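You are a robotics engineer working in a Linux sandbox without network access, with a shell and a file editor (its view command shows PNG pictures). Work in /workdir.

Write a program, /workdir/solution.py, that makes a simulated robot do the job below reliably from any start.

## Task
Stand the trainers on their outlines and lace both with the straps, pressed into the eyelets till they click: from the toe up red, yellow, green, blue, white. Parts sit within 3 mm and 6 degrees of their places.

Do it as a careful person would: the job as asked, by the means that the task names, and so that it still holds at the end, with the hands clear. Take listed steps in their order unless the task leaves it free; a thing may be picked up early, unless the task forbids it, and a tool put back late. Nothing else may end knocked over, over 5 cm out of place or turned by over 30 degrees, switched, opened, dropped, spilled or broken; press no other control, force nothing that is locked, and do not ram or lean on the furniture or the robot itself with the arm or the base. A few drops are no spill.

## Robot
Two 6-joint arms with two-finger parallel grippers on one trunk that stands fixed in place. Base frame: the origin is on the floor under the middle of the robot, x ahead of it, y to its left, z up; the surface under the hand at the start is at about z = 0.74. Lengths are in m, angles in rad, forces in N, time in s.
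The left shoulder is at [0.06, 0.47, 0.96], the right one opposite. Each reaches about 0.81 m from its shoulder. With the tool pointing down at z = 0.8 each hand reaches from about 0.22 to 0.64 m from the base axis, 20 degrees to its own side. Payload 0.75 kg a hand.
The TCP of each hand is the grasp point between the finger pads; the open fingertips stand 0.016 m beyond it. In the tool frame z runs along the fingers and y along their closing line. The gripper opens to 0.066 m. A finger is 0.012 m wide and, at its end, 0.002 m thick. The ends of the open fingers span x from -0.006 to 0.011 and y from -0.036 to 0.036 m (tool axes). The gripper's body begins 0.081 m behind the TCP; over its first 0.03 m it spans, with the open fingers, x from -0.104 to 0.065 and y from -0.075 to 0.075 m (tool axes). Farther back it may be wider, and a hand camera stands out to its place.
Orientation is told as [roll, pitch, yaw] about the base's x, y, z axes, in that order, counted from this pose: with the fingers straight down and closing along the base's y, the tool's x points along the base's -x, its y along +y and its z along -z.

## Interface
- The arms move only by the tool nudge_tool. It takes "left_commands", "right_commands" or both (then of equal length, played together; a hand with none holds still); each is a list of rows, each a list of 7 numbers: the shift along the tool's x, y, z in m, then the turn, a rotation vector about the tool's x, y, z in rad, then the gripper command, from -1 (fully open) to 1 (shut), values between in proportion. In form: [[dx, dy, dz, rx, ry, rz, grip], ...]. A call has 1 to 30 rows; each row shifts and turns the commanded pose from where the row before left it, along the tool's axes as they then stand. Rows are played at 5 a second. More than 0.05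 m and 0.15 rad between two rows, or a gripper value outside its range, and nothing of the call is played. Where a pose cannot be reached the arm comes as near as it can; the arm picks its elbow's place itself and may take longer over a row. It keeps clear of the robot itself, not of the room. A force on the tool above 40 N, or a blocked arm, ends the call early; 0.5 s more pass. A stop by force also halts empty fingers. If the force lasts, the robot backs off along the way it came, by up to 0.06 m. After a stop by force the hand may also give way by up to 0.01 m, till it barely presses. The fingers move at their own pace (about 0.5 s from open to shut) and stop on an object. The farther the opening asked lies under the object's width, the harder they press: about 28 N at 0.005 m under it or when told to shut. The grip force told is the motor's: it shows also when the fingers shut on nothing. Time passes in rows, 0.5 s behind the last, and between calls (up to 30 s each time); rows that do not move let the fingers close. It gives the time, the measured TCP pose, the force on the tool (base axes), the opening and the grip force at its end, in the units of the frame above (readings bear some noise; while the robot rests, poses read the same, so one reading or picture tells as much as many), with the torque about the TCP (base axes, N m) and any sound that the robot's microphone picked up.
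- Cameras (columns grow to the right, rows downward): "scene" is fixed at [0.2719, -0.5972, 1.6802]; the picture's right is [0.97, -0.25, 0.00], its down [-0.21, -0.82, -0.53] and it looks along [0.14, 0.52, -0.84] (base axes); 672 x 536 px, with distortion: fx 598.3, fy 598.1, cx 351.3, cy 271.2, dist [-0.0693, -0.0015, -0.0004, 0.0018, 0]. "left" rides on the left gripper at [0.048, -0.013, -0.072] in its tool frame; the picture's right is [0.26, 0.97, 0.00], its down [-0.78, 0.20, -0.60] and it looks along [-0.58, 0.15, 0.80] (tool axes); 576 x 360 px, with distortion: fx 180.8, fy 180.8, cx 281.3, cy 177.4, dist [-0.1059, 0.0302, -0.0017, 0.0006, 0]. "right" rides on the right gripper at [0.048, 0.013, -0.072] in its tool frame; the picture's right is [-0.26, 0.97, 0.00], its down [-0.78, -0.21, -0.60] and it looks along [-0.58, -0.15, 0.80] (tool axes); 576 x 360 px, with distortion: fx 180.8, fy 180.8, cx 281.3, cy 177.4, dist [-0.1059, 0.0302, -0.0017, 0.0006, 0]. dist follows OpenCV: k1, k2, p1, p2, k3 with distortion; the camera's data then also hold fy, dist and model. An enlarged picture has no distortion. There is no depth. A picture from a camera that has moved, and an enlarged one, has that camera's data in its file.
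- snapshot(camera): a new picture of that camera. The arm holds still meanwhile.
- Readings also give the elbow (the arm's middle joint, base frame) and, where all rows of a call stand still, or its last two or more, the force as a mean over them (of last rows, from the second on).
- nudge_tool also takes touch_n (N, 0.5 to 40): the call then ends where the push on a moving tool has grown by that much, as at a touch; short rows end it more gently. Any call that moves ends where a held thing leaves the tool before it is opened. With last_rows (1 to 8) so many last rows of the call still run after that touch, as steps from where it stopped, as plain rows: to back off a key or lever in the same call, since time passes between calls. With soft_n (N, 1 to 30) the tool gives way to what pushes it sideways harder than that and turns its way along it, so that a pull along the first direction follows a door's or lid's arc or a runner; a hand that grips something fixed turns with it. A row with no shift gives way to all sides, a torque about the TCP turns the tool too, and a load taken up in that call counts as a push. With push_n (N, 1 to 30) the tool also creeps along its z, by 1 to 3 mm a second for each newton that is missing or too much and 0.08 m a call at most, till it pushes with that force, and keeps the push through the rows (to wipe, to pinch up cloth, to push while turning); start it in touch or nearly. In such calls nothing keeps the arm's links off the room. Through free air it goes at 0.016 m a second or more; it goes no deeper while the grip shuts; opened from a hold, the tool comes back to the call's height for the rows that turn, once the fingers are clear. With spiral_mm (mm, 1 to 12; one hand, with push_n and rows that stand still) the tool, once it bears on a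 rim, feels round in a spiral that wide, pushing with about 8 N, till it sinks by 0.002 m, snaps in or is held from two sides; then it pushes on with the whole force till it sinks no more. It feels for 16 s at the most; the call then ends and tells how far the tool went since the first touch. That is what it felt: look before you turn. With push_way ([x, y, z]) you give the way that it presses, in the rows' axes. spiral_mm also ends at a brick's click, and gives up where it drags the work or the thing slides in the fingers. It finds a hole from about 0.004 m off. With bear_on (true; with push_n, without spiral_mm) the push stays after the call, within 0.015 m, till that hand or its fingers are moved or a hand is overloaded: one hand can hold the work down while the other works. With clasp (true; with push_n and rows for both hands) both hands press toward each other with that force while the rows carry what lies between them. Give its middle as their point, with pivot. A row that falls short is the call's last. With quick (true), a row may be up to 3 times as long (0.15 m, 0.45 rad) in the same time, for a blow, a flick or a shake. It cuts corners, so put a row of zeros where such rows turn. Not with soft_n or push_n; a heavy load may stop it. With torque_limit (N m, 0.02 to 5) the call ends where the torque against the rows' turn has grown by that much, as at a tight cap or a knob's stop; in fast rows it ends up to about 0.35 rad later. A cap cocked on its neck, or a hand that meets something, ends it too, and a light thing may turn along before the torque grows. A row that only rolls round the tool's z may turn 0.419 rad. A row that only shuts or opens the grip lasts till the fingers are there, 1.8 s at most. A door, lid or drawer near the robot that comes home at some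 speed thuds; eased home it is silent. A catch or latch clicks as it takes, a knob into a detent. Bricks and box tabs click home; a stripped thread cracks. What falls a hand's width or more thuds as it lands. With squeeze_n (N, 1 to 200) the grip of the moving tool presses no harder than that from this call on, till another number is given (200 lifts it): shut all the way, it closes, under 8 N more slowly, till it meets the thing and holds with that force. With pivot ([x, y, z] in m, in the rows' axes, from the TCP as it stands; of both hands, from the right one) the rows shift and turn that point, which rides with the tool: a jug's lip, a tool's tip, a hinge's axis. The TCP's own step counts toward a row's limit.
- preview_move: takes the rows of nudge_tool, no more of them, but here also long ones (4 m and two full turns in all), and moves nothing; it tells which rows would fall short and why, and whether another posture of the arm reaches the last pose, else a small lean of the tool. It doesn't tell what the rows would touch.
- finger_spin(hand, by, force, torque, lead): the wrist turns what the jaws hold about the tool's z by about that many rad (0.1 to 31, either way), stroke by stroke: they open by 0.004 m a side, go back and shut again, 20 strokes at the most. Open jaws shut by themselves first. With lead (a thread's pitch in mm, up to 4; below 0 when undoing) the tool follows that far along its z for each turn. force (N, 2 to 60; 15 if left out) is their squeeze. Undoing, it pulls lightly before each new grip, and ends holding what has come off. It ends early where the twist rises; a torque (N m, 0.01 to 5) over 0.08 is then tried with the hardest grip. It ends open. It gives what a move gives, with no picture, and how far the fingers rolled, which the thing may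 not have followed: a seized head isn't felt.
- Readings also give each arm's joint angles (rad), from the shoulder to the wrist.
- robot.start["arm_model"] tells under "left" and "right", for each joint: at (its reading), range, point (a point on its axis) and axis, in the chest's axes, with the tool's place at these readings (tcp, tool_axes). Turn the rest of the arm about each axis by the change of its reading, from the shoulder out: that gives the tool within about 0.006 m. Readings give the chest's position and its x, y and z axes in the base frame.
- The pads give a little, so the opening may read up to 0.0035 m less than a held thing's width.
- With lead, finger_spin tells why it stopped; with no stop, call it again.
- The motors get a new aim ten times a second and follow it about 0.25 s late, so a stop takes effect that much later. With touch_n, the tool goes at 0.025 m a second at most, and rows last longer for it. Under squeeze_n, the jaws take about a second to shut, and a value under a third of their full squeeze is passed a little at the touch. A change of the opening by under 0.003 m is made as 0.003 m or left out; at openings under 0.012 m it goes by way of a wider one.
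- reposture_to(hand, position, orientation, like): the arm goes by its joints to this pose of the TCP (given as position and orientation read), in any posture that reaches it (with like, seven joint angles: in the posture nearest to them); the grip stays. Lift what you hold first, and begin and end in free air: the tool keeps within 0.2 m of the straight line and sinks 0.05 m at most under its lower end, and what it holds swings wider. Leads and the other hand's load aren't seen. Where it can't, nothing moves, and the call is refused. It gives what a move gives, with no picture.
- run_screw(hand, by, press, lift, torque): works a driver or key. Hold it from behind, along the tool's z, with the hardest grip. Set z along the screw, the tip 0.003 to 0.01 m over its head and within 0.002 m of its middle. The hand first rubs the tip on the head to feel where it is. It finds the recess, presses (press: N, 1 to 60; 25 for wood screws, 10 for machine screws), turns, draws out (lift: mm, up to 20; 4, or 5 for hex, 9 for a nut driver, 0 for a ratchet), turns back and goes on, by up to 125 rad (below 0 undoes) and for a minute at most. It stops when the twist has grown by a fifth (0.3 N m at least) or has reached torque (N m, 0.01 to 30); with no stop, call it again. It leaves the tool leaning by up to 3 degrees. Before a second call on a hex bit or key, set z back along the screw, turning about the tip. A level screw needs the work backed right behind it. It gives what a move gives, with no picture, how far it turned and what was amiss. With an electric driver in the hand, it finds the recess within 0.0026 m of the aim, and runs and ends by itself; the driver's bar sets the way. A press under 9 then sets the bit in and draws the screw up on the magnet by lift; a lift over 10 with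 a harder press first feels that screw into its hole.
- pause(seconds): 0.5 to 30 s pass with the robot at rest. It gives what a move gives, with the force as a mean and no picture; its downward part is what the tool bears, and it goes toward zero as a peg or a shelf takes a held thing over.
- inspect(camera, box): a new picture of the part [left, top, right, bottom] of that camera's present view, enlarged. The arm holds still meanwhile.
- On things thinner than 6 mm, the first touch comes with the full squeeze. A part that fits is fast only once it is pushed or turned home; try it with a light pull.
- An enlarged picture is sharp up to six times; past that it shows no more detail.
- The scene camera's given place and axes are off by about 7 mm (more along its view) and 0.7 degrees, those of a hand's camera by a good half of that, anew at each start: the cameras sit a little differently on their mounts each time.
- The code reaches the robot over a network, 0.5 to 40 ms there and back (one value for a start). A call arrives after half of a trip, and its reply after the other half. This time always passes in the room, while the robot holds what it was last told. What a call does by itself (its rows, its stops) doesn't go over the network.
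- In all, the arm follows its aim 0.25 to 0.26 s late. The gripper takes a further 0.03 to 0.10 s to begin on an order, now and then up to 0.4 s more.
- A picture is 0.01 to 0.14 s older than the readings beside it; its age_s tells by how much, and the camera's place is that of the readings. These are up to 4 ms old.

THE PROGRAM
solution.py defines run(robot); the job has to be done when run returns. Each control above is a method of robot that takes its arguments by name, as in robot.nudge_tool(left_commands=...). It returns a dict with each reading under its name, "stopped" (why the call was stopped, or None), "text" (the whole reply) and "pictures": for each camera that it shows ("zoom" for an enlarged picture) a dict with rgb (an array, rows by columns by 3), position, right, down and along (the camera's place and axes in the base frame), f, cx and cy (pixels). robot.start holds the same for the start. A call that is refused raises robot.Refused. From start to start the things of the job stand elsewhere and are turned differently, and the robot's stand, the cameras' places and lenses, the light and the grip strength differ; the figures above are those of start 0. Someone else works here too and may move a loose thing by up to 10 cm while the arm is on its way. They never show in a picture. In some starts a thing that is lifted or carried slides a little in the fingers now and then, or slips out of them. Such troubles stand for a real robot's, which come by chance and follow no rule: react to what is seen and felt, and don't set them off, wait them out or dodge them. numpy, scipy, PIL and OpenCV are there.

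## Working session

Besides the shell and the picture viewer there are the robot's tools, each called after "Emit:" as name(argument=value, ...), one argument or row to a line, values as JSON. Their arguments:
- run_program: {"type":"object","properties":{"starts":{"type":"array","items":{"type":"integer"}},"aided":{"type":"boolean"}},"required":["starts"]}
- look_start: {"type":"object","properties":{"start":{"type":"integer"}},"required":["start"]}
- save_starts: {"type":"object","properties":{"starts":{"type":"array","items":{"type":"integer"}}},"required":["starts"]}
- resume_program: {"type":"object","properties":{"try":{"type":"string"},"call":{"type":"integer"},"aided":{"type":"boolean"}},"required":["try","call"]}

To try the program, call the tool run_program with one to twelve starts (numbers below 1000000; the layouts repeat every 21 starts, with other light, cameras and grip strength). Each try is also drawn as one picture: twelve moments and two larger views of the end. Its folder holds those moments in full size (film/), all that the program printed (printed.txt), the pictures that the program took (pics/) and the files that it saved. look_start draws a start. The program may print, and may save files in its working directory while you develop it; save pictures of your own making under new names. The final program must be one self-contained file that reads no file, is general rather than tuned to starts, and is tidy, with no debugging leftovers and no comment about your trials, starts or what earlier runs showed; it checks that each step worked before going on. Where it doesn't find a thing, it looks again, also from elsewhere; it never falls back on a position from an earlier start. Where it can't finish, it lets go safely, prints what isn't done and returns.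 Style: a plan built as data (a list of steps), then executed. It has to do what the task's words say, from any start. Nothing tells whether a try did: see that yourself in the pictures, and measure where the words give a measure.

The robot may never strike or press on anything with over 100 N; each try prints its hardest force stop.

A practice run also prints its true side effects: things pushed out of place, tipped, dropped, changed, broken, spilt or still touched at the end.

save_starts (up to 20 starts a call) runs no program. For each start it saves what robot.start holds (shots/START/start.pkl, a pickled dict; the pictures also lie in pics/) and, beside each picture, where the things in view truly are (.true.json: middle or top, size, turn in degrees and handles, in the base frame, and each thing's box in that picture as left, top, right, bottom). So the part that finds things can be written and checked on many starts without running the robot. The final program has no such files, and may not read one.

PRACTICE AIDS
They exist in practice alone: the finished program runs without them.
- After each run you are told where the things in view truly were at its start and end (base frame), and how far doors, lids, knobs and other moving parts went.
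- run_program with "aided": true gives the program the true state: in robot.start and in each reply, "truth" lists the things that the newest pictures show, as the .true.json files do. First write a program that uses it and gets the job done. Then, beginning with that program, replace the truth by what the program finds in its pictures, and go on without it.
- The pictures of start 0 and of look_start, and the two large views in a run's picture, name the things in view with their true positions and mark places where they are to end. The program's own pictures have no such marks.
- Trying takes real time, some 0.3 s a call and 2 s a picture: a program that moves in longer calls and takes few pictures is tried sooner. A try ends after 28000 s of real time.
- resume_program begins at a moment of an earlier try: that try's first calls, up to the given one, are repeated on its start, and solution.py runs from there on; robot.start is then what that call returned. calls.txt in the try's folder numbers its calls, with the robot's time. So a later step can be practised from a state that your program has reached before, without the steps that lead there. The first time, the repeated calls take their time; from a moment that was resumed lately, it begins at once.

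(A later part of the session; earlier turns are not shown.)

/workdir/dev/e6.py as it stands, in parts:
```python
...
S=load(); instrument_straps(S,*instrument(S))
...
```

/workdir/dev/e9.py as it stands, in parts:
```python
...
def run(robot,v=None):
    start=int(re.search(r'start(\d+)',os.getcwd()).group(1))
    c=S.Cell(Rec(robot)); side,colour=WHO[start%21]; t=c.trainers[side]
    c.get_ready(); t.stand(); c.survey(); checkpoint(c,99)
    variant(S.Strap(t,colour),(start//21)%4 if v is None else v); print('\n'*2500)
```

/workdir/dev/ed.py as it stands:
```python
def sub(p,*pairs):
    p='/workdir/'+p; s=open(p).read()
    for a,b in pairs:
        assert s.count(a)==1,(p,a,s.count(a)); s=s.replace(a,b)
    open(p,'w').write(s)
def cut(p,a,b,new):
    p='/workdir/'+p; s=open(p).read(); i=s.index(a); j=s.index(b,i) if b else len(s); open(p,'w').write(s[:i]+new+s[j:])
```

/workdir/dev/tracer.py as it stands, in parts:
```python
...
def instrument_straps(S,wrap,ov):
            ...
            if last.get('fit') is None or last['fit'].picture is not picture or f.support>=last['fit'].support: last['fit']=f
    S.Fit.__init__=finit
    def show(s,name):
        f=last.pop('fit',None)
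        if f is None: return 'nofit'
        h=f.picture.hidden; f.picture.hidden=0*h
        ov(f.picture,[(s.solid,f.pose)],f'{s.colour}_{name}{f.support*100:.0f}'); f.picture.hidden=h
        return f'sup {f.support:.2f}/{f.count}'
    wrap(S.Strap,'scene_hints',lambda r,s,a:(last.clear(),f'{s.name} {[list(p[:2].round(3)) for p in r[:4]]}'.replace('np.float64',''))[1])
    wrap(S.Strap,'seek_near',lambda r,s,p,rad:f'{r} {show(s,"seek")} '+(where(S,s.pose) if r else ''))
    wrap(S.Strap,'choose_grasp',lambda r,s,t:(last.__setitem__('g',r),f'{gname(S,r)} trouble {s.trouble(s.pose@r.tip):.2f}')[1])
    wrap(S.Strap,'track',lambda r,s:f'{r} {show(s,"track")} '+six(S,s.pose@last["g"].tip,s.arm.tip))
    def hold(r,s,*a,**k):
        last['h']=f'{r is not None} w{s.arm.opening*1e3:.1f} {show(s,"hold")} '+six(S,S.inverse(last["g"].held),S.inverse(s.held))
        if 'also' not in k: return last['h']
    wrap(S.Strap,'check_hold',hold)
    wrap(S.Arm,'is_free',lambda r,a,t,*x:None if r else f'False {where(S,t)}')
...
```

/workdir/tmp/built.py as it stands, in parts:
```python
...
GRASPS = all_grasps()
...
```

Emit:
run_program(
  starts=[5,26,14,18,12],
  aided=true,
)

```text
start 5: the program crashed; ended at 69 s after 71 calls; force stops 0; side effects: none; picture: runs/029_start5/film.png
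truly, at the start (base frame, m): washed left trainer middle [0.592, -0.227, 0.801], turned 90.0 degrees; washed right trainer middle [0.588, 0.183, 0.801], turned 90.0 degrees; red lace strap middle [0.68, -0.34, 0.744], turned -115.0 degrees; yellow lace strap middle [0.605, -0.363, 0.757], turned -90.0 degrees; green lace strap middle [0.385, -0.236, 0.744], turned -45.0 degrees; blue lace strap middle [0.512, -0.359, 0.758], turned -96.0 degrees; white lace strap middle [0.485, -0.363, 0.757], turned -90.0 degrees; yellow lace strap middle [0.388, 0.356, 0.744], turned -154.0 degrees; green lace strap middle [0.623, 0.379, 0.744], turned -180.0 degrees; blue lace strap middle [0.352, 0.25, 0.744], turned 124.0 degrees; white lace strap middle [0.525, 0.303, 0.757], turned -90.0 degrees; tongue of the washed left trainer middle [0.593, -0.229, 0.828], turned to -0.0 degrees (shut 0.0, open 50.0); cartridge cap middle [0.6, -0.457, 0.753], turned -90.0 degrees; pleated air filter middle [0.435, -0.53, 0.75], turned -90.0 degrees; filter grille middle [0.518, -0.53, 0.747], turned -90.0 degrees; shoe nozzle middle [0.613, -0.534, 0.774], turned -110.0 degrees
truly, at the end (base frame, m): washed left trainer middle [0.559, -0.097, 0.813], turned 90.0 degrees; washed right trainer middle [0.588, 0.183, 0.801], turned 90.0 degrees; red lace strap middle [0.68, -0.34, 0.744], turned -115.0 degrees; yellow lace strap middle [0.605, -0.363, 0.757], turned -90.0 degrees; green lace strap middle [0.385, -0.236, 0.744], turned -45.0 degrees; blue lace strap middle [0.512, -0.359, 0.758], turned -96.0 degrees; white lace strap middle [0.485, -0.363, 0.757], turned -90.0 degrees; yellow lace strap middle [0.388, 0.356, 0.744], turned -154.0 degrees; green lace strap middle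 [0.623, 0.379, 0.744], turned -180.0 degrees; blue lace strap middle [0.352, 0.25, 0.744], turned 124.0 degrees; white lace strap middle [0.525, 0.303, 0.757], turned -90.0 degrees; cartridge cap middle [0.6, -0.457, 0.753], turned -90.0 degrees; filter grille middle [0.518, -0.53, 0.747], turned -90.0 degrees; pleated air filter middle [0.435, -0.53, 0.75], turned -90.0 degrees; shoe nozzle middle [0.613, -0.534, 0.774], turned -110.0 degrees; scent cartridge middle [0.685, -0.46, 0.765], turned -90.0 degrees
truly, parts that move: tongue of the washed left trainer turns from 0 (shut) to 50 (open) degrees: -0 at the start, -0 to -0 on the way, -0 at the end; tongue of the washed right trainer turns from 0 (shut) to 50 (open) degrees: -0 at the start, -0 to -0 on the way, -0 at the end
3s find_fingers left True [ 49.3 -14.2 -96.9]
3s find_fingers right True [ 41.8  15.6 -90.2]
7s spot_board [ 0.573 -0.032] 0.0
26s find [  31.6 -131.1  -14.8] [-0.2 -0.1 -0.5]
26s learn_offsets [ 0.  -0.1  0.2 -1.6  1.1 -1.5] [ 0.557  -0.1028  0.7541] -0.3 n=4
34s take True w0.0173 33.3N [ 1.4 -0.4 -0.9] [0.2 0.2 0.2]
36s carry_to True z5 [ -4.2  -1.5 -13.1] [-0.3  0.4  0. ] grip [ 1.5 -0.4 -0.7] [ 0.3  1.1 -0.3]
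38s carry_to True z50 [-1.4 -1.8 -0.9] [-0.1  0.2 -0.1] grip [ 1.5 -0.5 -0.8] [ 0.4  1.1 -0.2]
40s carry_to True z52 [-2.7  0.7 -7.6] [-0.3  0.7  0.2] grip [ 1.5 -0.5 -0.9] [ 0.5  1.  -0.2]
41s carry_to True z44 [ 0.1 -0.5 -0. ] [-0.1  0.4 -0.1] grip [ 1.4 -0.4 -0.8] [ 0.5  0.9 -0.2]
44s carry_to True z-6 [-0.9 -0.3  3.2] [ 0.4 -0.   0.1] grip [ 1.4 -0.4 -0.8] [ 0.9  1.  -0.3]
49s find [-2.1 -1.7 -2.5] [-0.3  0.1  0. ]
== checkpoint 99 call 66 t 58.5
54s scene_hints blue strap of the left trainer [[(0.505), (-0.361)], [(0.433), (-0.562)], [(0.404), (-0.519)]]
65s seek_near True sup 0.98/129 [ 0.51  -0.364  0.755] yaw84 up[-0.01  0.    1.  ]
   > hooks [(np.float64(0.38), 1), (np.float64(0.38), 1), (inf, -1), (np.float64(inf), -1)]
Traceback (most recent call last):
  File "solution.py", line 2, in run
    def run(robot): e9.run(robot)
                    ~~~~~~^^^^^^^
  File "/workdir/dev/e9.py", line 51, in run
    variant(S.Strap(t,colour),(start//21)%4 if v is None else v); print('\n'*2500)
    ~~~~~~~^^^^^^^^^^^^^^^^^^^^^^^^^^^^^^^^^^^^^^^^^^^^^^^^^^^^^
  File "/workdir/dev/e9.py", line 45, in variant
    if attempt(s,*a): break
       ~~~~~~~^^^^^^
  File "/workdir/dev/e9.py", line 34, in attempt
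    if pinch(s,g): break
       ~~~~~^^^^^
  File "/workdir/dev/e9.py", line 13, in pinch
    if not s.track(): return False
           ~~~~~~~^^
  File "/workdir/dev/tracer.py", line 10, in g
    m=after(r,*a,**k)
  File "/workdir/dev/tracer.py", line 62, in <lambda>
    wrap(S.Strap,'track',lambda r,s:f'{r} {show(s,"track")} '+six(S,s.pose@last["g"].tip,s.arm.tip))
                                                                           ~~~~^^^^^
KeyError: 'g'

start 26: the program crashed; ended at 71 s after 75 calls; force stops 0; side effects: none; picture: runs/029_start26/film.png
truly, at the start (base frame, m): washed left trainer middle [0.592, -0.227, 0.801], turned 90.0 degrees; washed right trainer middle [0.588, 0.183, 0.801], turned 90.0 degrees; red lace strap middle [0.68, -0.34, 0.744], turned -115.0 degrees; yellow lace strap middle [0.605, -0.363, 0.757], turned -90.0 degrees; green lace strap middle [0.385, -0.236, 0.744], turned -45.0 degrees; blue lace strap middle [0.512, -0.359, 0.758], turned -96.0 degrees; white lace strap middle [0.485, -0.363, 0.757], turned -90.0 degrees; red lace strap middle [0.666, 0.317, 0.744], turned -172.0 degrees; yellow lace strap middle [0.388, 0.356, 0.744], turned -154.0 degrees; green lace strap middle [0.623, 0.379, 0.744], turned -180.0 degrees; blue lace strap middle [0.352, 0.25, 0.744], turned 124.0 degrees; white lace strap middle [0.525, 0.303, 0.757], turned -90.0 degrees; tongue of the washed left trainer middle [0.593, -0.229, 0.828], turned to -0.0 degrees (shut 0.0, open 50.0); pleated air filter middle [0.435, -0.53, 0.75], turned -90.0 degrees; cartridge cap middle [0.6, -0.457, 0.753], turned -90.0 degrees; filter grille middle [0.518, -0.53, 0.747], turned -90.0 degrees
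truly, at the end (base frame, m): washed left trainer middle [0.56, -0.098, 0.813], turned 90.0 degrees; washed right trainer middle [0.588, 0.183, 0.801], turned 90.0 degrees; red lace strap middle [0.68, -0.34, 0.744], turned -115.0 degrees; yellow lace strap middle [0.605, -0.363, 0.757], turned -90.0 degrees; green lace strap middle [0.385, -0.236, 0.744], turned -45.0 degrees; blue lace strap middle [0.512, -0.359, 0.758], turned -96.0 degrees; white lace strap middle [0.485, -0.363, 0.757], turned -90.0 degrees; red lace strap middle [0.666, 0.317, 0.744], turned -172.0 degrees; yellow lace strap middle [0.388, 0.356, 0.744], turned -154.0 degrees; green lace strap middle [0.623, 0.379, 0.744], turned -180.0 degrees; blue lace strap middle [0.352, 0.25, 0.744], turned 124.0 degrees; white lace strap middle [0.525, 0.303, 0.757], turned -90.0 degrees; cartridge cap middle [0.6, -0.457, 0.753], turned -90.0 degrees; filter grille middle [0.518, -0.53, 0.747], turned -90.0 degrees; pleated air filter middle [0.435, -0.53, 0.75], turned -90.0 degrees; scent cartridge middle [0.685, -0.46, 0.765], turned -90.0 degrees
truly, parts that move: tongue of the washed left trainer turns from 0 (shut) to 50 (open) degrees: -0 at the start, -0 to -0 on the way, -0 at the end; tongue of the washed right trainer turns from 0 (shut) to 50 (open) degrees: -0 at the start, -0 to -0 on the way, -0 at the end
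026] 0.0
26s find [  31.  -129.6  -14.9] [ 0.2 -0.  -0.4]
26s learn_offsets [-0.  -0.1  0.1 -1.7  1.2 -1.4] [ 0.557  -0.1031  0.7544] -0.2 n=4
33s take True w0.0172 33.1N [ 0.  -0.3 -1.4] [ 0.5 -0.3  0.2]
35s carry_to True z5 [ -4.4  -2.5 -11. ] [-0.1  0.2 -0.3] grip [ 0.1 -0.3 -1.3] [ 0.9  0.8 -0.2]
37s carry_to True z50 [-1.   0.7 -1.5] [ 0.1  0.2 -0. ] grip [ 0.1 -0.3 -1.3] [ 0.8  0.8 -0.2]
39s carry_to True z52 [-0.9 -1.1 -3.8] [-0.4  0.1  0.1] grip [ 0.1 -0.3 -1.4] [ 0.9  0.8 -0.1]
40s carry_to True z44 [-2.  -0.8 -3.2] [-0.1  0.3  0. ] grip [ 0.1 -0.3 -1.3] [ 0.9  0.7 -0.1]
41s carry_to True z38 [-1.4  0.  -1.3] [-0.1  0.4  0.2] grip [ 0.1 -0.3 -1.3] [ 1.   0.7 -0.1]
42s carry_to True z33 [ 1.6 -1.8  0.9] [-0.3 -0.1 -0.3] grip [ 0.1 -0.3 -1.4] [ 1.   0.6 -0.1]
44s carry_to True z28 [0.7 1.  2.4] [ 0.1 -0.1 -0.1] grip [ 0.1 -0.3 -1.4] [ 1.   0.6 -0.1]
46s carry_to True z-6 [ 1.5 -0.2  2.9] [ 0.3 -0.  -0.1] grip [ 0.1 -0.3 -1.4] [ 1.3  0.3 -0.1]
51s find [-0.1 -1.7 -2.6] [ 0.  -0.  -0.3]
== checkpoint 99 call 70 t 60.9
56s scene_hints blue strap of the left trainer [[(0.511), (-0.359)], [(0.44), (-0.559)], [(0.405), (-0.513)]]
67s seek_near True sup 0.98/130 [ 0.509 -0.363  0.755] yaw84 up[-0.   -0.01  1.  ]
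   > hooks [(np.float64(0.0), 1), (np.float64(0.0), 1), (np.float64(0.0), -1), (np.float64(0.0), -1)]
Traceback (most recent call last):
  File "solution.py", line 2, in run
    def run(robot): e9.run(robot)
                    ~~~~~~^^^^^^^
  File "/workdir/dev/e9.py", line 51, in run
    variant(S.Strap(t,colour),(start//21)%4 if v is None else v); print('\n'*2500)
    ~~~~~~~^^^^^^^^^^^^^^^^^^^^^^^^^^^^^^^^^^^^^^^^^^^^^^^^^^^^^
  File "/workdir/dev/e9.py", line 45, in variant
    if attempt(s,*a): break
       ~~~~~~~^^^^^^
  File "/workdir/dev/e9.py", line 34, in attempt
    if pinch(s,g): break
       ~~~~~^^^^^
  File "/workdir/dev/e9.py", line 13, in pinch
    if not s.track(): return False
           ~~~~~~~^^
  File "/workdir/dev/tracer.py", line 10, in g
    m=after(r,*a,**k)
  File "/workdir/dev/tracer.py", line 62, in <lambda>
    wrap(S.Strap,'track',lambda r,s:f'{r} {show(s,"track")} '+six(S,s.pose@last["g"].tip,s.arm.tip))
                                                                           ~~~~^^^^^
KeyError: 'g'

start 14: the program crashed; ended at 75 s after 75 calls; force stops 0; side effects: none; picture: runs/029_start14/film.png
truly, at the start (base frame, m): washed left trainer middle [0.558, -0.249, 0.801], turned 88.0 degrees; washed right trainer middle [0.586, 0.191, 0.801], turned 91.0 degrees; red lace strap middle [0.525, -0.363, 0.757], turned -90.0 degrees; yellow lace strap middle [0.605, -0.363, 0.757], turned -90.0 degrees; green lace strap middle [0.487, -0.361, 0.758], turned 119.0 degrees; blue lace strap middle [0.69, -0.392, 0.744], turned 66.0 degrees; white lace strap middle [0.334, -0.233, 0.744], turned 56.0 degrees; yellow lace strap middle [0.267, 0.18, 0.744], turned 51.0 degrees; green lace strap middle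 [0.634, 0.395, 0.744], turned 1.0 degrees; blue lace strap middle [0.332, 0.034, 0.744], turned -90.0 degrees; white lace strap middle [0.525, 0.303, 0.757], turned -90.0 degrees; tongue of the washed right trainer middle [0.588, 0.192, 0.828], turned to -0.0 degrees (shut 0.0, open 50.0); tongue of the washed left trainer middle [0.56, -0.251, 0.828], turned to -0.0 degrees (shut 0.0, open 50.0); blue foam bottle middle [0.53, 0.415, 0.793], turned -90.0 degrees
truly, at the end (base frame, m): washed left trainer middle [0.561, -0.096, 0.813], turned 90.0 degrees; washed right trainer middle [0.586, 0.191, 0.801], turned 91.0 degrees; red lace strap middle [0.525, -0.363, 0.757], turned -90.0 degrees; yellow lace strap middle [0.605, -0.363, 0.757], turned -90.0 degrees; green lace strap middle [0.487, -0.361, 0.758], turned 119.0 degrees; blue lace strap middle [0.69, -0.392, 0.744], turned 66.0 degrees; white lace strap middle [0.334, -0.233, 0.744], turned 56.0 degrees; yellow lace strap middle [0.267, 0.18, 0.744], turned 51.0 degrees; green lace strap middle [0.634, 0.395, 0.744], turned 1.0 degrees; blue lace strap middle [0.332, 0.034, 0.744], turned -90.0 degrees; white lace strap middle [0.525, 0.303, 0.757], turned -90.0 degrees; pleated air filter middle [0.435, -0.53, 0.75], turned -90.0 degrees; filter grille middle [0.518, -0.53, 0.747], turned -90.0 degrees; cartridge cap middle [0.6, -0.457, 0.753], turned -90.0 degrees; shoe nozzle middle [0.613, -0.534, 0.774], turned -110.0 degrees; scent cartridge middle [0.685, -0.46, 0.765], turned -90.0 degrees
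truly, parts that move: tongue of the washed right trainer turns from 0 (shut) to 50 (open) degrees: -0 at the start, -0 to -0 on the way, -0 at the end; tongue of the washed left trainer turns from 0 (shut) to 50 (open) degrees: -0 at the start, -0 to -0 on the way, -0 at the end
0.05 ] 0.0
27s find [  -3.4 -152.   -14.3] [ 0.2  0.3 -2. ]
27s learn_offsets [ 0.   0.5 -0.8 -1.9 -1.2  2. ] [ 0.5707 -0.1025  0.7537] -0.5 n=4
34s take True w0.0173 23.9N [-0.5 -0.2 -1. ] [ 0.2  0.2 -0. ]
36s carry_to True z5 [ -3.4  -2.4 -10.7] [-0.3  0.5 -0.1] grip [-0.5 -0.2 -1. ] [ 0.5  0.8 -0.2]
38s carry_to True z51 [-1.8  0.3 -0.3] [0.1 0.3 0.2] grip [-0.5 -0.2 -1. ] [ 0.5  0.7 -0.2]
40s carry_to True z52 [-1.9 -0.7 -5.4] [-0.6  0.7  0.2] grip [-0.5 -0.2 -0.9] [ 0.5  0.5 -0.1]
42s carry_to True z44 [-1.3 -0.6 -4. ] [-0.1  0.4 -0.1] grip [-0.5 -0.2 -1. ] [ 0.6  0.5 -0.1]
43s carry_to True z38 [ 0.1 -2.4  1. ] [-0.5 -0.  -0.1] grip [-0.5 -0.2 -1. ] [ 0.7  0.5 -0.1]
44s carry_to True z33 [-1.6 -0.3 -0.8] [-0.   0.1  0.2] grip [-0.5 -0.2 -1. ] [ 0.7  0.4 -0.1]
46s carry_to True z28 [-0.3 -1.9 -1.9] [-0.4  0.1 -0.1] grip [-0.5 -0.2 -1. ] [ 0.7  0.4 -0.1]
48s carry_to True z-6 [0.7 0.2 3.5] [0.5 0.2 0.3] grip [-0.5 -0.3 -1.2] [ 1.2  0.1 -0.1]
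54s find [-1.2 -1.4 -2.4] [-0.1  0.3 -0.1]
== checkpoint 99 call 70 t 64.2
60s scene_hints green strap of the left trainer [[(0.499), (-0.361)], [(0.705), (-0.45)], [(0.679), (-0.471)]]
70s seek_near True sup 0.97/128 [ 0.496 -0.365  0.755] yaw119 up[ 0.   -0.01  1.  ]
   > hooks [(np.float64(0.27), 1), (np.float64(0.27), 1), (np.float64(inf), -1), (np.float64(inf), -1)]
Traceback (most recent call last):
  File "solution.py", line 2, in run
    def run(robot): e9.run(robot)
                    ~~~~~~^^^^^^^
  File "/workdir/dev/e9.py", line 51, in run
    variant(S.Strap(t,colour),(start//21)%4 if v is None else v); print('\n'*2500)
    ~~~~~~~^^^^^^^^^^^^^^^^^^^^^^^^^^^^^^^^^^^^^^^^^^^^^^^^^^^^^
  File "/workdir/dev/e9.py", line 45, in variant
    if attempt(s,*a): break
       ~~~~~~~^^^^^^
  File "/workdir/dev/e9.py", line 34, in attempt
    if pinch(s,g): break
       ~~~~~^^^^^
  File "/workdir/dev/e9.py", line 13, in pinch
    if not s.track(): return False
           ~~~~~~~^^
  File "/workdir/dev/tracer.py", line 10, in g
    m=after(r,*a,**k)
  File "/workdir/dev/tracer.py", line 62, in <lambda>
    wrap(S.Strap,'track',lambda r,s:f'{r} {show(s,"track")} '+six(S,s.pose@last["g"].tip,s.arm.tip))
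                                                                           ~~~~^^^^^
KeyError: 'g'

start 18: the program crashed; ended at 72 s after 72 calls; force stops 0; side effects: none; picture: runs/029_start18/film.png
truly, at the start (base frame, m): washed left trainer middle [0.568, -0.237, 0.801], turned 92.0 degrees; washed right trainer middle [0.594, 0.177, 0.801], turned 96.0 degrees; red lace strap middle [0.279, -0.251, 0.744], turned -65.0 degrees; yellow lace strap middle [0.696, -0.338, 0.744], turned 18.0 degrees; green lace strap middle [0.377, -0.248, 0.744], turned -79.0 degrees; blue lace strap middle [0.445, -0.361, 0.758], turned -108.0 degrees; white lace strap middle [0.295, -0.332, 0.744], turned 142.0 degrees; red lace strap middle [0.731, 0.298, 0.744], turned -63.0 degrees; yellow lace strap middle [0.47, 0.304, 0.758], turned 76.0 degrees; green lace strap middle [0.615, 0.422, 0.744], turned -57.0 degrees; blue lace strap middle [0.301, 0.287, 0.744], turned -145.0 degrees; white lace strap middle [0.274, 0.208, 0.744], turned -27.0 degrees; tongue of the washed left trainer middle [0.57, -0.239, 0.828], turned to -0.0 degrees (shut 0.0, open 50.0); tongue of the washed right trainer middle [0.596, 0.178, 0.828], turned to -0.0 degrees (shut 0.0, open 50.0); blue foam bottle middle [0.53, 0.415, 0.793], turned -90.0 degrees; pleated air filter middle [0.435, -0.53, 0.75], turned -90.0 degrees
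truly, at the end (base frame, m): washed left trainer middle [0.56, -0.097, 0.813], turned 90.0 degrees; washed right trainer middle [0.594, 0.177, 0.801], turned 96.0 degrees; red lace strap middle [0.279, -0.251, 0.744], turned -65.0 degrees; yellow lace strap middle [0.696, -0.338, 0.744], turned 18.0 degrees; green lace strap middle [0.377, -0.248, 0.744], turned -79.0 degrees; blue lace strap middle [0.445, -0.361, 0.758], turned -108.0 degrees; white lace strap middle [0.295, -0.332, 0.744], turned 142.0 degrees; red lace strap middle [0.731, 0.298, 0.744], turned -63.0 degrees; yellow lace strap middle [0.47, 0.304, 0.758], turned 76.0 degrees; green lace strap middle [0.615, 0.422, 0.744], turned -57.0 degrees; blue lace strap middle [0.301, 0.287, 0.744], turned -145.0 degrees; white lace strap middle [0.274, 0.208, 0.744], turned -27.0 degrees; pleated air filter middle [0.435, -0.53, 0.75], turned -90.0 degrees; filter grille middle [0.518, -0.53, 0.747], turned -90.0 degrees; cartridge cap middle [0.6, -0.457, 0.753], turned -90.0 degrees; shoe nozzle middle [0.613, -0.534, 0.774], turned -110.0 degrees
truly, parts that move: tongue of the washed left trainer turns from 0 (shut) to 50 (open) degrees: -0 at the start, -0 to -0 on the way, -0 at the end; tongue of the washed right trainer turns from 0 (shut) to 50 (open) degrees: -0 at the start, -0 to -0 on the way, -0 at the end
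3s find_fingers left True [ 42.7 -11.9 -80.7]
3s find_fingers right True [ 43.3  13.5 -86.1]
7s spot_board [ 0.564 -0.014] 2.5
25s find [   8.7 -142.5  -13.1] [-0.6 -0.   1.5]
25s learn_offsets [-0.   0.1 -0.4  1.  -0.3  0.5] [ 0.5605 -0.0938  0.7529] -0.0 n=4
33s take True w0.0173 33.0N [ 1.5 -0.3 -1.6] [ 0.5 -0.3  0. ]
35s carry_to True z7 [ -5.2  -1.  -10.7] [-0.   0.5 -0. ] grip [ 1.6 -0.3 -1.5] [ 0.8  0.6 -0.4]
37s carry_to True z52 [-1.8  0.5 -2.2] [-0.   0.2 -0.1] grip [ 1.5 -0.3 -1.5] [ 0.8  0.6 -0.3]
39s carry_to True z52 [-2.4 -1.4 -5.7] [-0.1  0.7  0.1] grip [ 1.5 -0.3 -1.6] [ 1.   0.5 -0.3]
40s carry_to True z44 [-0.  -1.2  1.2] [-0.2  0.1 -0. ] grip [ 1.5 -0.3 -1.6] [ 1.   0.5 -0.3]
43s carry_to True z-6 [-0.3 -0.4  3.9] [ 0.  -0.   0.4] grip [ 1.5 -0.3 -1.6] [ 1.2  0.1 -0.2]
48s find [-0.8 -1.9 -1.5] [-0.7 -0.1 -0. ]
== checkpoint 99 call 66 t 57.5
54s scene_hints blue strap of the left trainer [[(0.44), (-0.356)], [(0.433), (-0.386)]]
63s seek_near True sup 0.96/127 [ 0.45  -0.358  0.755] yaw72 up[-0.01  0.    1.  ]
   > hooks [(np.float64(0.01), 1), (np.float64(0.01), 1), (np.float64(0.22), -1), (np.float64(0.22), -1)]
Traceback (most recent call last):
  File "solution.py", line 2, in run
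    def run(robot): e9.run(robot)
                    ~~~~~~^^^^^^^
  File "/workdir/dev/e9.py", line 51, in run
    variant(S.Strap(t,colour),(start//21)%4 if v is None else v); print('\n'*2500)
    ~~~~~~~^^^^^^^^^^^^^^^^^^^^^^^^^^^^^^^^^^^^^^^^^^^^^^^^^^^^^
  File "/workdir/dev/e9.py", line 45, in variant
    if attempt(s,*a): break
       ~~~~~~~^^^^^^
  File "/workdir/dev/e9.py", line 34, in attempt
    if pinch(s,g): break
       ~~~~~^^^^^
  File "/workdir/dev/e9.py", line 13, in pinch
    if not s.track(): return False
           ~~~~~~~^^
  File "/workdir/dev/tracer.py", line 10, in g
    m=after(r,*a,**k)
  File "/workdir/dev/tracer.py", line 62, in <lambda>
    wrap(S.Strap,'track',lambda r,s:f'{r} {show(s,"track")} '+six(S,s.pose@last["g"].tip,s.arm.tip))
                                                                           ~~~~^^^^^
KeyError: 'g'

start 12: the program crashed; ended at 76 s after 74 calls; force stops 0; side effects: none; picture: runs/029_start12/film.png
truly, at the start (base frame, m): washed left trainer middle [0.445, -0.228, 0.801], turned 89.0 degrees; washed right trainer middle [0.596, 0.17, 0.801], turned 88.0 degrees; red lace strap middle [0.667, -0.349, 0.744], turned -110.0 degrees; yellow lace strap middle [0.328, -0.353, 0.744], turned 84.0 degrees; green lace strap middle [0.322, -0.022, 0.744], turned 117.0 degrees; blue lace strap middle [0.573, -0.32, 0.757], turned -23.0 degrees; white lace strap middle [0.681, -0.203, 0.744], turned -100.0 degrees; red lace strap middle [0.565, 0.303, 0.757], turned -90.0 degrees; yellow lace strap middle [0.697, 0.283, 0.744], turned 114.0 degrees; green lace strap middle [0.316, 0.133, 0.744], turned 74.0 degrees; blue lace strap middle [0.485, 0.303, 0.757], turned -90.0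 degrees; white lace strap middle [0.602, 0.416, 0.744], turned 37.0 degrees; tongue of the washed left trainer middle [0.447, -0.23, 0.828], turned to -0.0 degrees (shut 0.0, open 50.0); tongue of the washed right trainer middle [0.597, 0.171, 0.828], turned to -0.0 degrees (shut 0.0, open 50.0); pleated air filter middle [0.435, -0.53, 0.75], turned -90.0 degrees; filter grille middle [0.518, -0.53, 0.747], turned -90.0 degrees
truly, at the end (base frame, m): washed left trainer middle [0.561, -0.096, 0.813], turned 90.0 degrees; washed right trainer middle [0.596, 0.17, 0.801], turned 88.0 degrees; red lace strap middle [0.667, -0.349, 0.744], turned -110.0 degrees; yellow lace strap middle [0.328, -0.353, 0.744], turned 84.0 degrees; green lace strap middle [0.322, -0.022, 0.744], turned 117.0 degrees; blue lace strap middle [0.573, -0.32, 0.757], turned -23.0 degrees; white lace strap middle [0.681, -0.203, 0.744], turned -100.0 degrees; red lace strap middle [0.565, 0.303, 0.757], turned -90.0 degrees; yellow lace strap middle [0.697, 0.283, 0.744], turned 114.0 degrees; green lace strap middle [0.316, 0.133, 0.744], turned 74.0 degrees; blue lace strap middle [0.485, 0.303, 0.757], turned -90.0 degrees; white lace strap middle [0.602, 0.416, 0.744], turned 37.0 degrees; cartridge cap middle [0.6, -0.457, 0.753], turned -90.0 degrees; scent cartridge middle [0.685, -0.46, 0.765], turned -90.0 degrees; filter grille middle [0.518, -0.53, 0.747], turned -90.0 degrees; shoe nozzle middle [0.613, -0.534, 0.774], turned -110.0 degrees
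truly, parts that move: tongue of the washed left trainer turns from 0 (shut) to 50 (open) degrees: -0 at the start, -0 to -0 on the way, -0 at the end; tongue of the washed right trainer turns from 0 (shut) to 50 (open) degrees: -0 at the start, -0 to -0 on the way, -0 at the end
3s find_fingers left True [ 48.3 -14.7 -90.9]
3s find_fingers right False [ 46.1  11.1 -89.1]
5s find_fingers right True [ 47.7  11.4 -87.3]
10s spot_board [ 0.561 -0.047] 0.0
27s find [-114.4 -133.4  -12.8] [-0.3  0.2 -1.6]
27s learn_offsets [-0.   0.4 -0.6 -2.   0.5  0.5] [ 0.564  -0.103   0.7527] -1.0 n=4
36s take True w0.017 24.0N [-0.4 -0.2 -1.3] [ 0.1 -0.2 -0. ]
38s carry_to True z6 [-3.3 -3.9 -9.9] [-0.5  0.4 -0.3] grip [-0.4 -0.2 -1.2] [ 0.4  0.5 -0.3]
40s carry_to True z52 [-1.8  0.4 -2. ] [-0.2  0.5  0.1] grip [-0.4 -0.2 -1.3] [ 0.4  0.4 -0.3]
42s carry_to True z52 [-1.7 -1.8 -7.5] [-0.2  0.9  0.2] grip [-0.4 -0.2 -1.3] [ 0.5  0.3 -0.2]
44s carry_to True z44 [ 0.2 -1.  -3.1] [-0.4  0.   0.2] grip [-0.4 -0.2 -1.3] [ 0.5  0.3 -0.2]
46s carry_to True z-6 [ 0.4 -0.2  3.3] [0.1 0.2 0.2] grip [-0.5 -0.2 -1.4] [ 0.9 -0.2 -0.1]
52s find [-1.2 -1.2 -2.6] [-0.3  0.2 -0.1]
== checkpoint 99 call 68 t 60.6
57s scene_hints blue strap of the left trainer [[(0.575), (-0.321)], [(0.407), (-0.535)], [(0.442), (-0.564)]]
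67s seek_near True sup 0.95/134 [ 0.576 -0.325  0.752] yaw156 up[ 0.01 -0.01  1.  ]
   > hooks [(np.float64(0.4), 1), (np.float64(0.4), 1), (inf, -1), (inf, -1)]
Traceback (most recent call last):
  File "solution.py", line 2, in run
    def run(robot): e9.run(robot)
                    ~~~~~~^^^^^^^
  File "/workdir/dev/e9.py", line 51, in run
    variant(S.Strap(t,colour),(start//21)%4 if v is None else v); print('\n'*2500)
    ~~~~~~~^^^^^^^^^^^^^^^^^^^^^^^^^^^^^^^^^^^^^^^^^^^^^^^^^^^^^
  File "/workdir/dev/e9.py", line 45, in variant
    if attempt(s,*a): break
       ~~~~~~~^^^^^^
  File "/workdir/dev/e9.py", line 34, in attempt
    if pinch(s,g): break
       ~~~~~^^^^^
  File "/workdir/dev/e9.py", line 13, in pinch
    if not s.track(): return False
           ~~~~~~~^^
  File "/workdir/dev/tracer.py", line 10, in g
    m=after(r,*a,**k)
  File "/workdir/dev/tracer.py", line 62, in <lambda>
    wrap(S.Strap,'track',lambda r,s:f'{r} {show(s,"track")} '+six(S,s.pose@last["g"].tip,s.arm.tip))
                                                                           ~~~~^^^^^
KeyError: 'g'
```

```bash
cd /workdir; cat > tmp/x.sh <<'E'
for d in runs/$1_start*; do echo "## $d"; grep -E '^   >|note|Error' $d/printed.txt | sed 's/  */ /g; s/\[ /[/g; s/ \]/]/g;s/the force on the tool passed its limit at/ /; s/; the commanded.*//; s/(the read.*//' | cut -c1-150; done
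E
bash tmp/x.sh 029
```

```text
## runs/029_start12
 > hooks [(np.float64(0.4), 1), (np.float64(0.4), 1), (inf, -1), (inf, -1)]
KeyError: 'g'
## runs/029_start14
 > hooks [(np.float64(0.27), 1), (np.float64(0.27), 1), (np.float64(inf), -1), (np.float64(inf), -1)]
KeyError: 'g'
## runs/029_start18
 > hooks [(np.float64(0.01), 1), (np.float64(0.01), 1), (np.float64(0.22), -1), (np.float64(0.22), -1)]
KeyError: 'g'
## runs/029_start26
 > hooks [(np.float64(0.0), 1), (np.float64(0.0), 1), (np.float64(0.0), -1), (np.float64(0.0), -1)]
KeyError: 'g'
## runs/029_start5
 > hooks [(np.float64(0.38), 1), (np.float64(0.38), 1), (inf, -1), (np.float64(inf), -1)]
KeyError: 'g'
```

```bash
cd /workdir; python3 - <<'E'
import sys; sys.path.insert(0,'dev')
from ed import *
sub('dev/tracer.py',("    last={}\n","    last={'g':S.GRASPS[0]}\n"),("(last.clear(),","(last.pop('fit',0),"),
("            m=after(r,*a,**k)\n","            try: m=after(r,*a,**k)\n            except Exception as e: m='(tracer: %r)'%e\n"))
open('dev/hooks.py','a').write('''
def guarded(f):
    def g(*a,**k):
        import traceback
        try: f(*a,**k)
        except Exception: print(traceback.format_exc())
        print('\\n'*2500)
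    return g
''')
sub('dev/e9.py',("def run(","@guarded\ndef run("))
E
```

```text
(no output)
```

Emit:
run_program(
  starts=[5,26,14,18,12],
  aided=true,
)

```text
start 5: the program ran to its end; ended at 103 s after 113 calls; force stops 2, the hardest at 44 N; side effects: none; picture: runs/030_start5/film.png
truly, at the start (base frame, m): washed left trainer middle [0.592, -0.227, 0.801], turned 90.0 degrees; washed right trainer middle [0.588, 0.183, 0.801], turned 90.0 degrees; red lace strap middle [0.68, -0.34, 0.744], turned -115.0 degrees; yellow lace strap middle [0.605, -0.363, 0.757], turned -90.0 degrees; green lace strap middle [0.385, -0.236, 0.744], turned -45.0 degrees; blue lace strap middle [0.512, -0.359, 0.758], turned -96.0 degrees; white lace strap middle [0.485, -0.363, 0.757], turned -90.0 degrees; yellow lace strap middle [0.388, 0.356, 0.744], turned -154.0 degrees; green lace strap middle [0.623, 0.379, 0.744], turned -180.0 degrees; blue lace strap middle [0.352, 0.25, 0.744], turned 124.0 degrees; white lace strap middle [0.525, 0.303, 0.757], turned -90.0 degrees; tongue of the washed left trainer middle [0.593, -0.229, 0.828], turned to -0.0 degrees (shut 0.0, open 50.0); cartridge cap middle [0.6, -0.457, 0.753], turned -90.0 degrees; pleated air filter middle [0.435, -0.53, 0.75], turned -90.0 degrees; filter grille middle [0.518, -0.53, 0.747], turned -90.0 degrees; shoe nozzle middle [0.613, -0.534, 0.774], turned -110.0 degrees
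truly, at the end (base frame, m): washed left trainer middle [0.562, -0.096, 0.813], turned 90.0 degrees; washed right trainer middle [0.588, 0.183, 0.801], turned 90.0 degrees; red lace strap middle [0.68, -0.34, 0.744], turned -115.0 degrees; yellow lace strap middle [0.605, -0.363, 0.757], turned -90.0 degrees; green lace strap middle [0.385, -0.236, 0.744], turned -45.0 degrees; blue lace strap middle [0.515, -0.359, 0.759], turned -96.0 degrees; white lace strap middle [0.484, -0.363, 0.757], turned -90.0 degrees; yellow lace strap middle [0.388, 0.356, 0.744], turned -154.0 degrees; green lace strap middle [0.623, 0.379, 0.744], turned -180.0 degrees; blue lace strap middle [0.352, 0.25, 0.744], turned 124.0 degrees; white lace strap middle [0.525, 0.303, 0.757], turned -90.0 degrees; cartridge cap middle [0.6, -0.457, 0.753], turned -90.0 degrees; filter grille middle [0.518, -0.53, 0.747], turned -90.0 degrees; scent cartridge middle [0.685, -0.46, 0.765], turned -90.0 degrees; shoe nozzle middle [0.613, -0.534, 0.774], turned -110.0 degrees; pleated air filter middle [0.435, -0.53, 0.75], turned -90.0 degrees
truly, parts that move: tongue of the washed left trainer turns from 0 (shut) to 50 (open) degrees: -0 at the start, -0 to -0 on the way, -0 at the end; tongue of the washed right trainer turns from 0 (shut) to 50 (open) degrees: -0 at the start, -0 to -0 on the way, -0 at the end

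start 26: the program ran to its end; ended at 100 s after 107 calls; force stops 3, the hardest at 47 N; side effects: none; picture: runs/030_start26/film.png
truly, at the start (base frame, m): washed left trainer middle [0.592, -0.227, 0.801], turned 90.0 degrees; washed right trainer middle [0.588, 0.183, 0.801], turned 90.0 degrees; red lace strap middle [0.68, -0.34, 0.744], turned -115.0 degrees; yellow lace strap middle [0.605, -0.363, 0.757], turned -90.0 degrees; green lace strap middle [0.385, -0.236, 0.744], turned -45.0 degrees; blue lace strap middle [0.512, -0.359, 0.758], turned -96.0 degrees; white lace strap middle [0.485, -0.363, 0.757], turned -90.0 degrees; red lace strap middle [0.666, 0.317, 0.744], turned -172.0 degrees; yellow lace strap middle [0.388, 0.356, 0.744], turned -154.0 degrees; green lace strap middle [0.623, 0.379, 0.744], turned -180.0 degrees; blue lace strap middle [0.352, 0.25, 0.744], turned 124.0 degrees; white lace strap middle [0.525, 0.303, 0.757], turned -90.0 degrees; tongue of the washed left trainer middle [0.593, -0.229, 0.828], turned to -0.0 degrees (shut 0.0, open 50.0); pleated air filter middle [0.435, -0.53, 0.75], turned -90.0 degrees; cartridge cap middle [0.6, -0.457, 0.753], turned -90.0 degrees; filter grille middle [0.518, -0.53, 0.747], turned -90.0 degrees
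truly, at the end (base frame, m): washed left trainer middle [0.561, -0.096, 0.813], turned 90.0 degrees; washed right trainer middle [0.588, 0.183, 0.801], turned 90.0 degrees; red lace strap middle [0.68, -0.34, 0.744], turned -115.0 degrees; yellow lace strap middle [0.605, -0.363, 0.757], turned -90.0 degrees; green lace strap middle [0.385, -0.236, 0.744], turned -45.0 degrees; blue lace strap middle [0.514, -0.359, 0.758], turned -96.0 degrees; white lace strap middle [0.484, -0.363, 0.757], turned -90.0 degrees; red lace strap middle [0.666, 0.317, 0.744], turned -172.0 degrees; yellow lace strap middle [0.388, 0.356, 0.744], turned -154.0 degrees; green lace strap middle [0.623, 0.379, 0.744], turned -180.0 degrees; blue lace strap middle [0.352, 0.25, 0.744], turned 124.0 degrees; white lace strap middle [0.525, 0.303, 0.757], turned -90.0 degrees; cartridge cap middle [0.6, -0.457, 0.753], turned -90.0 degrees; filter grille middle [0.518, -0.53, 0.747], turned -90.0 degrees; pleated air filter middle [0.435, -0.53, 0.75], turned -90.0 degrees; shoe nozzle middle [0.613, -0.534, 0.774], turned -110.0 degrees
truly, parts that move: tongue of the washed left trainer turns from 0 (shut) to 50 (open) degrees: -0 at the start, -0 to -0 on the way, -0 at the end; tongue of the washed right trainer turns from 0 (shut) to 50 (open) degrees: -0 at the start, -0 to -0 on the way, -0 at the end

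start 14: the program ran to its end; ended at 112 s after 115 calls; force stops 2, the hardest at 49 N; side effects: none; picture: runs/030_start14/film.png
truly, at the start (base frame, m): washed left trainer middle [0.558, -0.249, 0.801], turned 88.0 degrees; washed right trainer middle [0.586, 0.191, 0.801], turned 91.0 degrees; red lace strap middle [0.525, -0.363, 0.757], turned -90.0 degrees; yellow lace strap middle [0.605, -0.363, 0.757], turned -90.0 degrees; green lace strap middle [0.487, -0.361, 0.758], turned 119.0 degrees; blue lace strap middle [0.69, -0.392, 0.744], turned 66.0 degrees; white lace strap middle [0.334, -0.233, 0.744], turned 56.0 degrees; yellow lace strap middle [0.267, 0.18, 0.744], turned 51.0 degrees; green lace strap middle [0.634, 0.395, 0.744], turned 1.0 degrees; blue lace strap middle [0.332, 0.034, 0.744], turned -90.0 degrees; white lace strap middle [0.525, 0.303, 0.757], turned -90.0 degrees; tongue of the washed right trainer middle [0.588, 0.192, 0.828], turned to -0.0 degrees (shut 0.0, open 50.0); tongue of the washed left trainer middle [0.56, -0.251, 0.828], turned to -0.0 degrees (shut 0.0, open 50.0); blue foam bottle middle [0.53, 0.415, 0.793], turned -90.0 degrees
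truly, at the end (base frame, m): washed left trainer middle [0.562, -0.095, 0.813], turned 90.0 degrees; washed right trainer middle [0.586, 0.191, 0.801], turned 91.0 degrees; red lace strap middle [0.525, -0.363, 0.757], turned -90.0 degrees; yellow lace strap middle [0.605, -0.363, 0.757], turned -90.0 degrees; green lace strap middle [0.487, -0.36, 0.758], turned 118.0 degrees; blue lace strap middle [0.69, -0.392, 0.744], turned 66.0 degrees; white lace strap middle [0.334, -0.233, 0.744], turned 56.0 degrees; yellow lace strap middle [0.267, 0.18, 0.744], turned 51.0 degrees; green lace strap middle [0.634, 0.395, 0.744], turned 1.0 degrees; blue lace strap middle [0.332, 0.034, 0.744], turned -90.0 degrees; white lace strap middle [0.525, 0.303, 0.757], turned -90.0 degrees; cartridge cap middle [0.6, -0.457, 0.753], turned -90.0 degrees; filter grille middle [0.518, -0.53, 0.747], turned -90.0 degrees; pleated air filter middle [0.435, -0.53, 0.75], turned -90.0 degrees; shoe nozzle middle [0.613, -0.534, 0.774], turned -110.0 degrees; scent cartridge middle [0.685, -0.46, 0.765], turned -90.0 degrees
truly, parts that move: tongue of the washed right trainer turns from 0 (shut) to 50 (open) degrees: -0 at the start, -0 to -0 on the way, -0 at the end; tongue of the washed left trainer turns from 0 (shut) to 50 (open) degrees: -0 at the start, -0 to -0 on the way, -0 at the end

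start 18: the program ran to its end; ended at 116 s after 117 calls; force stops 2, the hardest at 49 N; side effects: none; picture: runs/030_start18/film.png
truly, at the start (base frame, m): washed left trainer middle [0.568, -0.237, 0.801], turned 92.0 degrees; washed right trainer middle [0.594, 0.177, 0.801], turned 96.0 degrees; red lace strap middle [0.279, -0.251, 0.744], turned -65.0 degrees; yellow lace strap middle [0.696, -0.338, 0.744], turned 18.0 degrees; green lace strap middle [0.377, -0.248, 0.744], turned -79.0 degrees; blue lace strap middle [0.445, -0.361, 0.758], turned -108.0 degrees; white lace strap middle [0.295, -0.332, 0.744], turned 142.0 degrees; red lace strap middle [0.731, 0.298, 0.744], turned -63.0 degrees; yellow lace strap middle [0.47, 0.304, 0.758], turned 76.0 degrees; green lace strap middle [0.615, 0.422, 0.744], turned -57.0 degrees; blue lace strap middle [0.301, 0.287, 0.744], turned -145.0 degrees; white lace strap middle [0.274, 0.208, 0.744], turned -27.0 degrees; tongue of the washed left trainer middle [0.57, -0.239, 0.828], turned to -0.0 degrees (shut 0.0, open 50.0); tongue of the washed right trainer middle [0.596, 0.178, 0.828], turned to -0.0 degrees (shut 0.0, open 50.0); blue foam bottle middle [0.53, 0.415, 0.793], turned -90.0 degrees; pleated air filter middle [0.435, -0.53, 0.75], turned -90.0 degrees
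truly, at the end (base frame, m): washed left trainer middle [0.56, -0.097, 0.813], turned 90.0 degrees; washed right trainer middle [0.594, 0.177, 0.801], turned 96.0 degrees; red lace strap middle [0.279, -0.251, 0.744], turned -65.0 degrees; yellow lace strap middle [0.696, -0.338, 0.744], turned 18.0 degrees; green lace strap middle [0.377, -0.248, 0.744], turned -79.0 degrees; blue lace strap middle [0.446, -0.361, 0.758], turned -107.0 degrees; white lace strap middle [0.295, -0.332, 0.744], turned 142.0 degrees; red lace strap middle [0.731, 0.298, 0.744], turned -63.0 degrees; yellow lace strap middle [0.47, 0.304, 0.758], turned 76.0 degrees; green lace strap middle [0.615, 0.422, 0.744], turned -57.0 degrees; blue lace strap middle [0.301, 0.287, 0.744], turned -145.0 degrees; white lace strap middle [0.274, 0.208, 0.744], turned -27.0 degrees; pleated air filter middle [0.435, -0.53, 0.75], turned -90.0 degrees; cartridge cap middle [0.6, -0.457, 0.753], turned -90.0 degrees; filter grille middle [0.518, -0.53, 0.747], turned -90.0 degrees; shoe nozzle middle [0.613, -0.534, 0.774], turned -110.0 degrees
truly, parts that move: tongue of the washed left trainer turns from 0 (shut) to 50 (open) degrees: -0 at the start, -0 to -0 on the way, -0 at the end; tongue of the washed right trainer turns from 0 (shut) to 50 (open) degrees: -0 at the start, -0 to -0 on the way, -0 at the end

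start 12: the program ran to its end; ended at 108 s after 194 calls; force stops 0; side effects: none; picture: runs/030_start12/film.png
truly, at the start (base frame, m): washed left trainer middle [0.445, -0.228, 0.801], turned 89.0 degrees; washed right trainer middle [0.596, 0.17, 0.801], turned 88.0 degrees; red lace strap middle [0.667, -0.349, 0.744], turned -110.0 degrees; yellow lace strap middle [0.328, -0.353, 0.744], turned 84.0 degrees; green lace strap middle [0.322, -0.022, 0.744], turned 117.0 degrees; blue lace strap middle [0.573, -0.32, 0.757], turned -23.0 degrees; white lace strap middle [0.681, -0.203, 0.744], turned -100.0 degrees; red lace strap middle [0.565, 0.303, 0.757], turned -90.0 degrees; yellow lace strap middle [0.697, 0.283, 0.744], turned 114.0 degrees; green lace strap middle [0.316, 0.133, 0.744], turned 74.0 degrees; blue lace strap middle [0.485, 0.303, 0.757], turned -90.0 degrees; white lace strap middle [0.602, 0.416, 0.744], turned 37.0 degrees; tongue of the washed left trainer middle [0.447, -0.23, 0.828], turned to -0.0 degrees (shut 0.0, open 50.0); tongue of the washed right trainer middle [0.597, 0.171, 0.828], turned to -0.0 degrees (shut 0.0, open 50.0); pleated air filter middle [0.435, -0.53, 0.75], turned -90.0 degrees; filter grille middle [0.518, -0.53, 0.747], turned -90.0 degrees
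truly, at the end (base frame, m): washed left trainer middle [0.562, -0.096, 0.813], turned 90.0 degrees; washed right trainer middle [0.596, 0.17, 0.801], turned 88.0 degrees; red lace strap middle [0.667, -0.349, 0.744], turned -110.0 degrees; yellow lace strap middle [0.328, -0.353, 0.744], turned 84.0 degrees; green lace strap middle [0.322, -0.022, 0.744], turned 117.0 degrees; blue lace strap middle [0.62, -0.314, 0.744], turned -20.0 degrees; white lace strap middle [0.681, -0.203, 0.744], turned -100.0 degrees; red lace strap middle [0.565, 0.303, 0.757], turned -90.0 degrees; yellow lace strap middle [0.697, 0.283, 0.744], turned 114.0 degrees; green lace strap middle [0.316, 0.133, 0.744], turned 74.0 degrees; blue lace strap middle [0.485, 0.303, 0.757], turned -90.0 degrees; white lace strap middle [0.602, 0.416, 0.744], turned 37.0 degrees; cartridge cap middle [0.6, -0.457, 0.753], turned -90.0 degrees; scent cartridge middle [0.685, -0.46, 0.765], turned -90.0 degrees; tongue of the washed left trainer middle [0.564, -0.098, 0.84], turned to -0.0 degrees (shut 0.0, open 50.0); shoe nozzle middle [0.613, -0.534, 0.774], turned -110.0 degrees
truly, parts that move: tongue of the washed left trainer turns from 0 (shut) to 50 (open) degrees: -0 at the start, -0 to -0 on the way, -0 at the end; tongue of the washed right trainer turns from 0 (shut) to 50 (open) degrees: -0 at the start, -0 to -0 on the way, -0 at the end
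```

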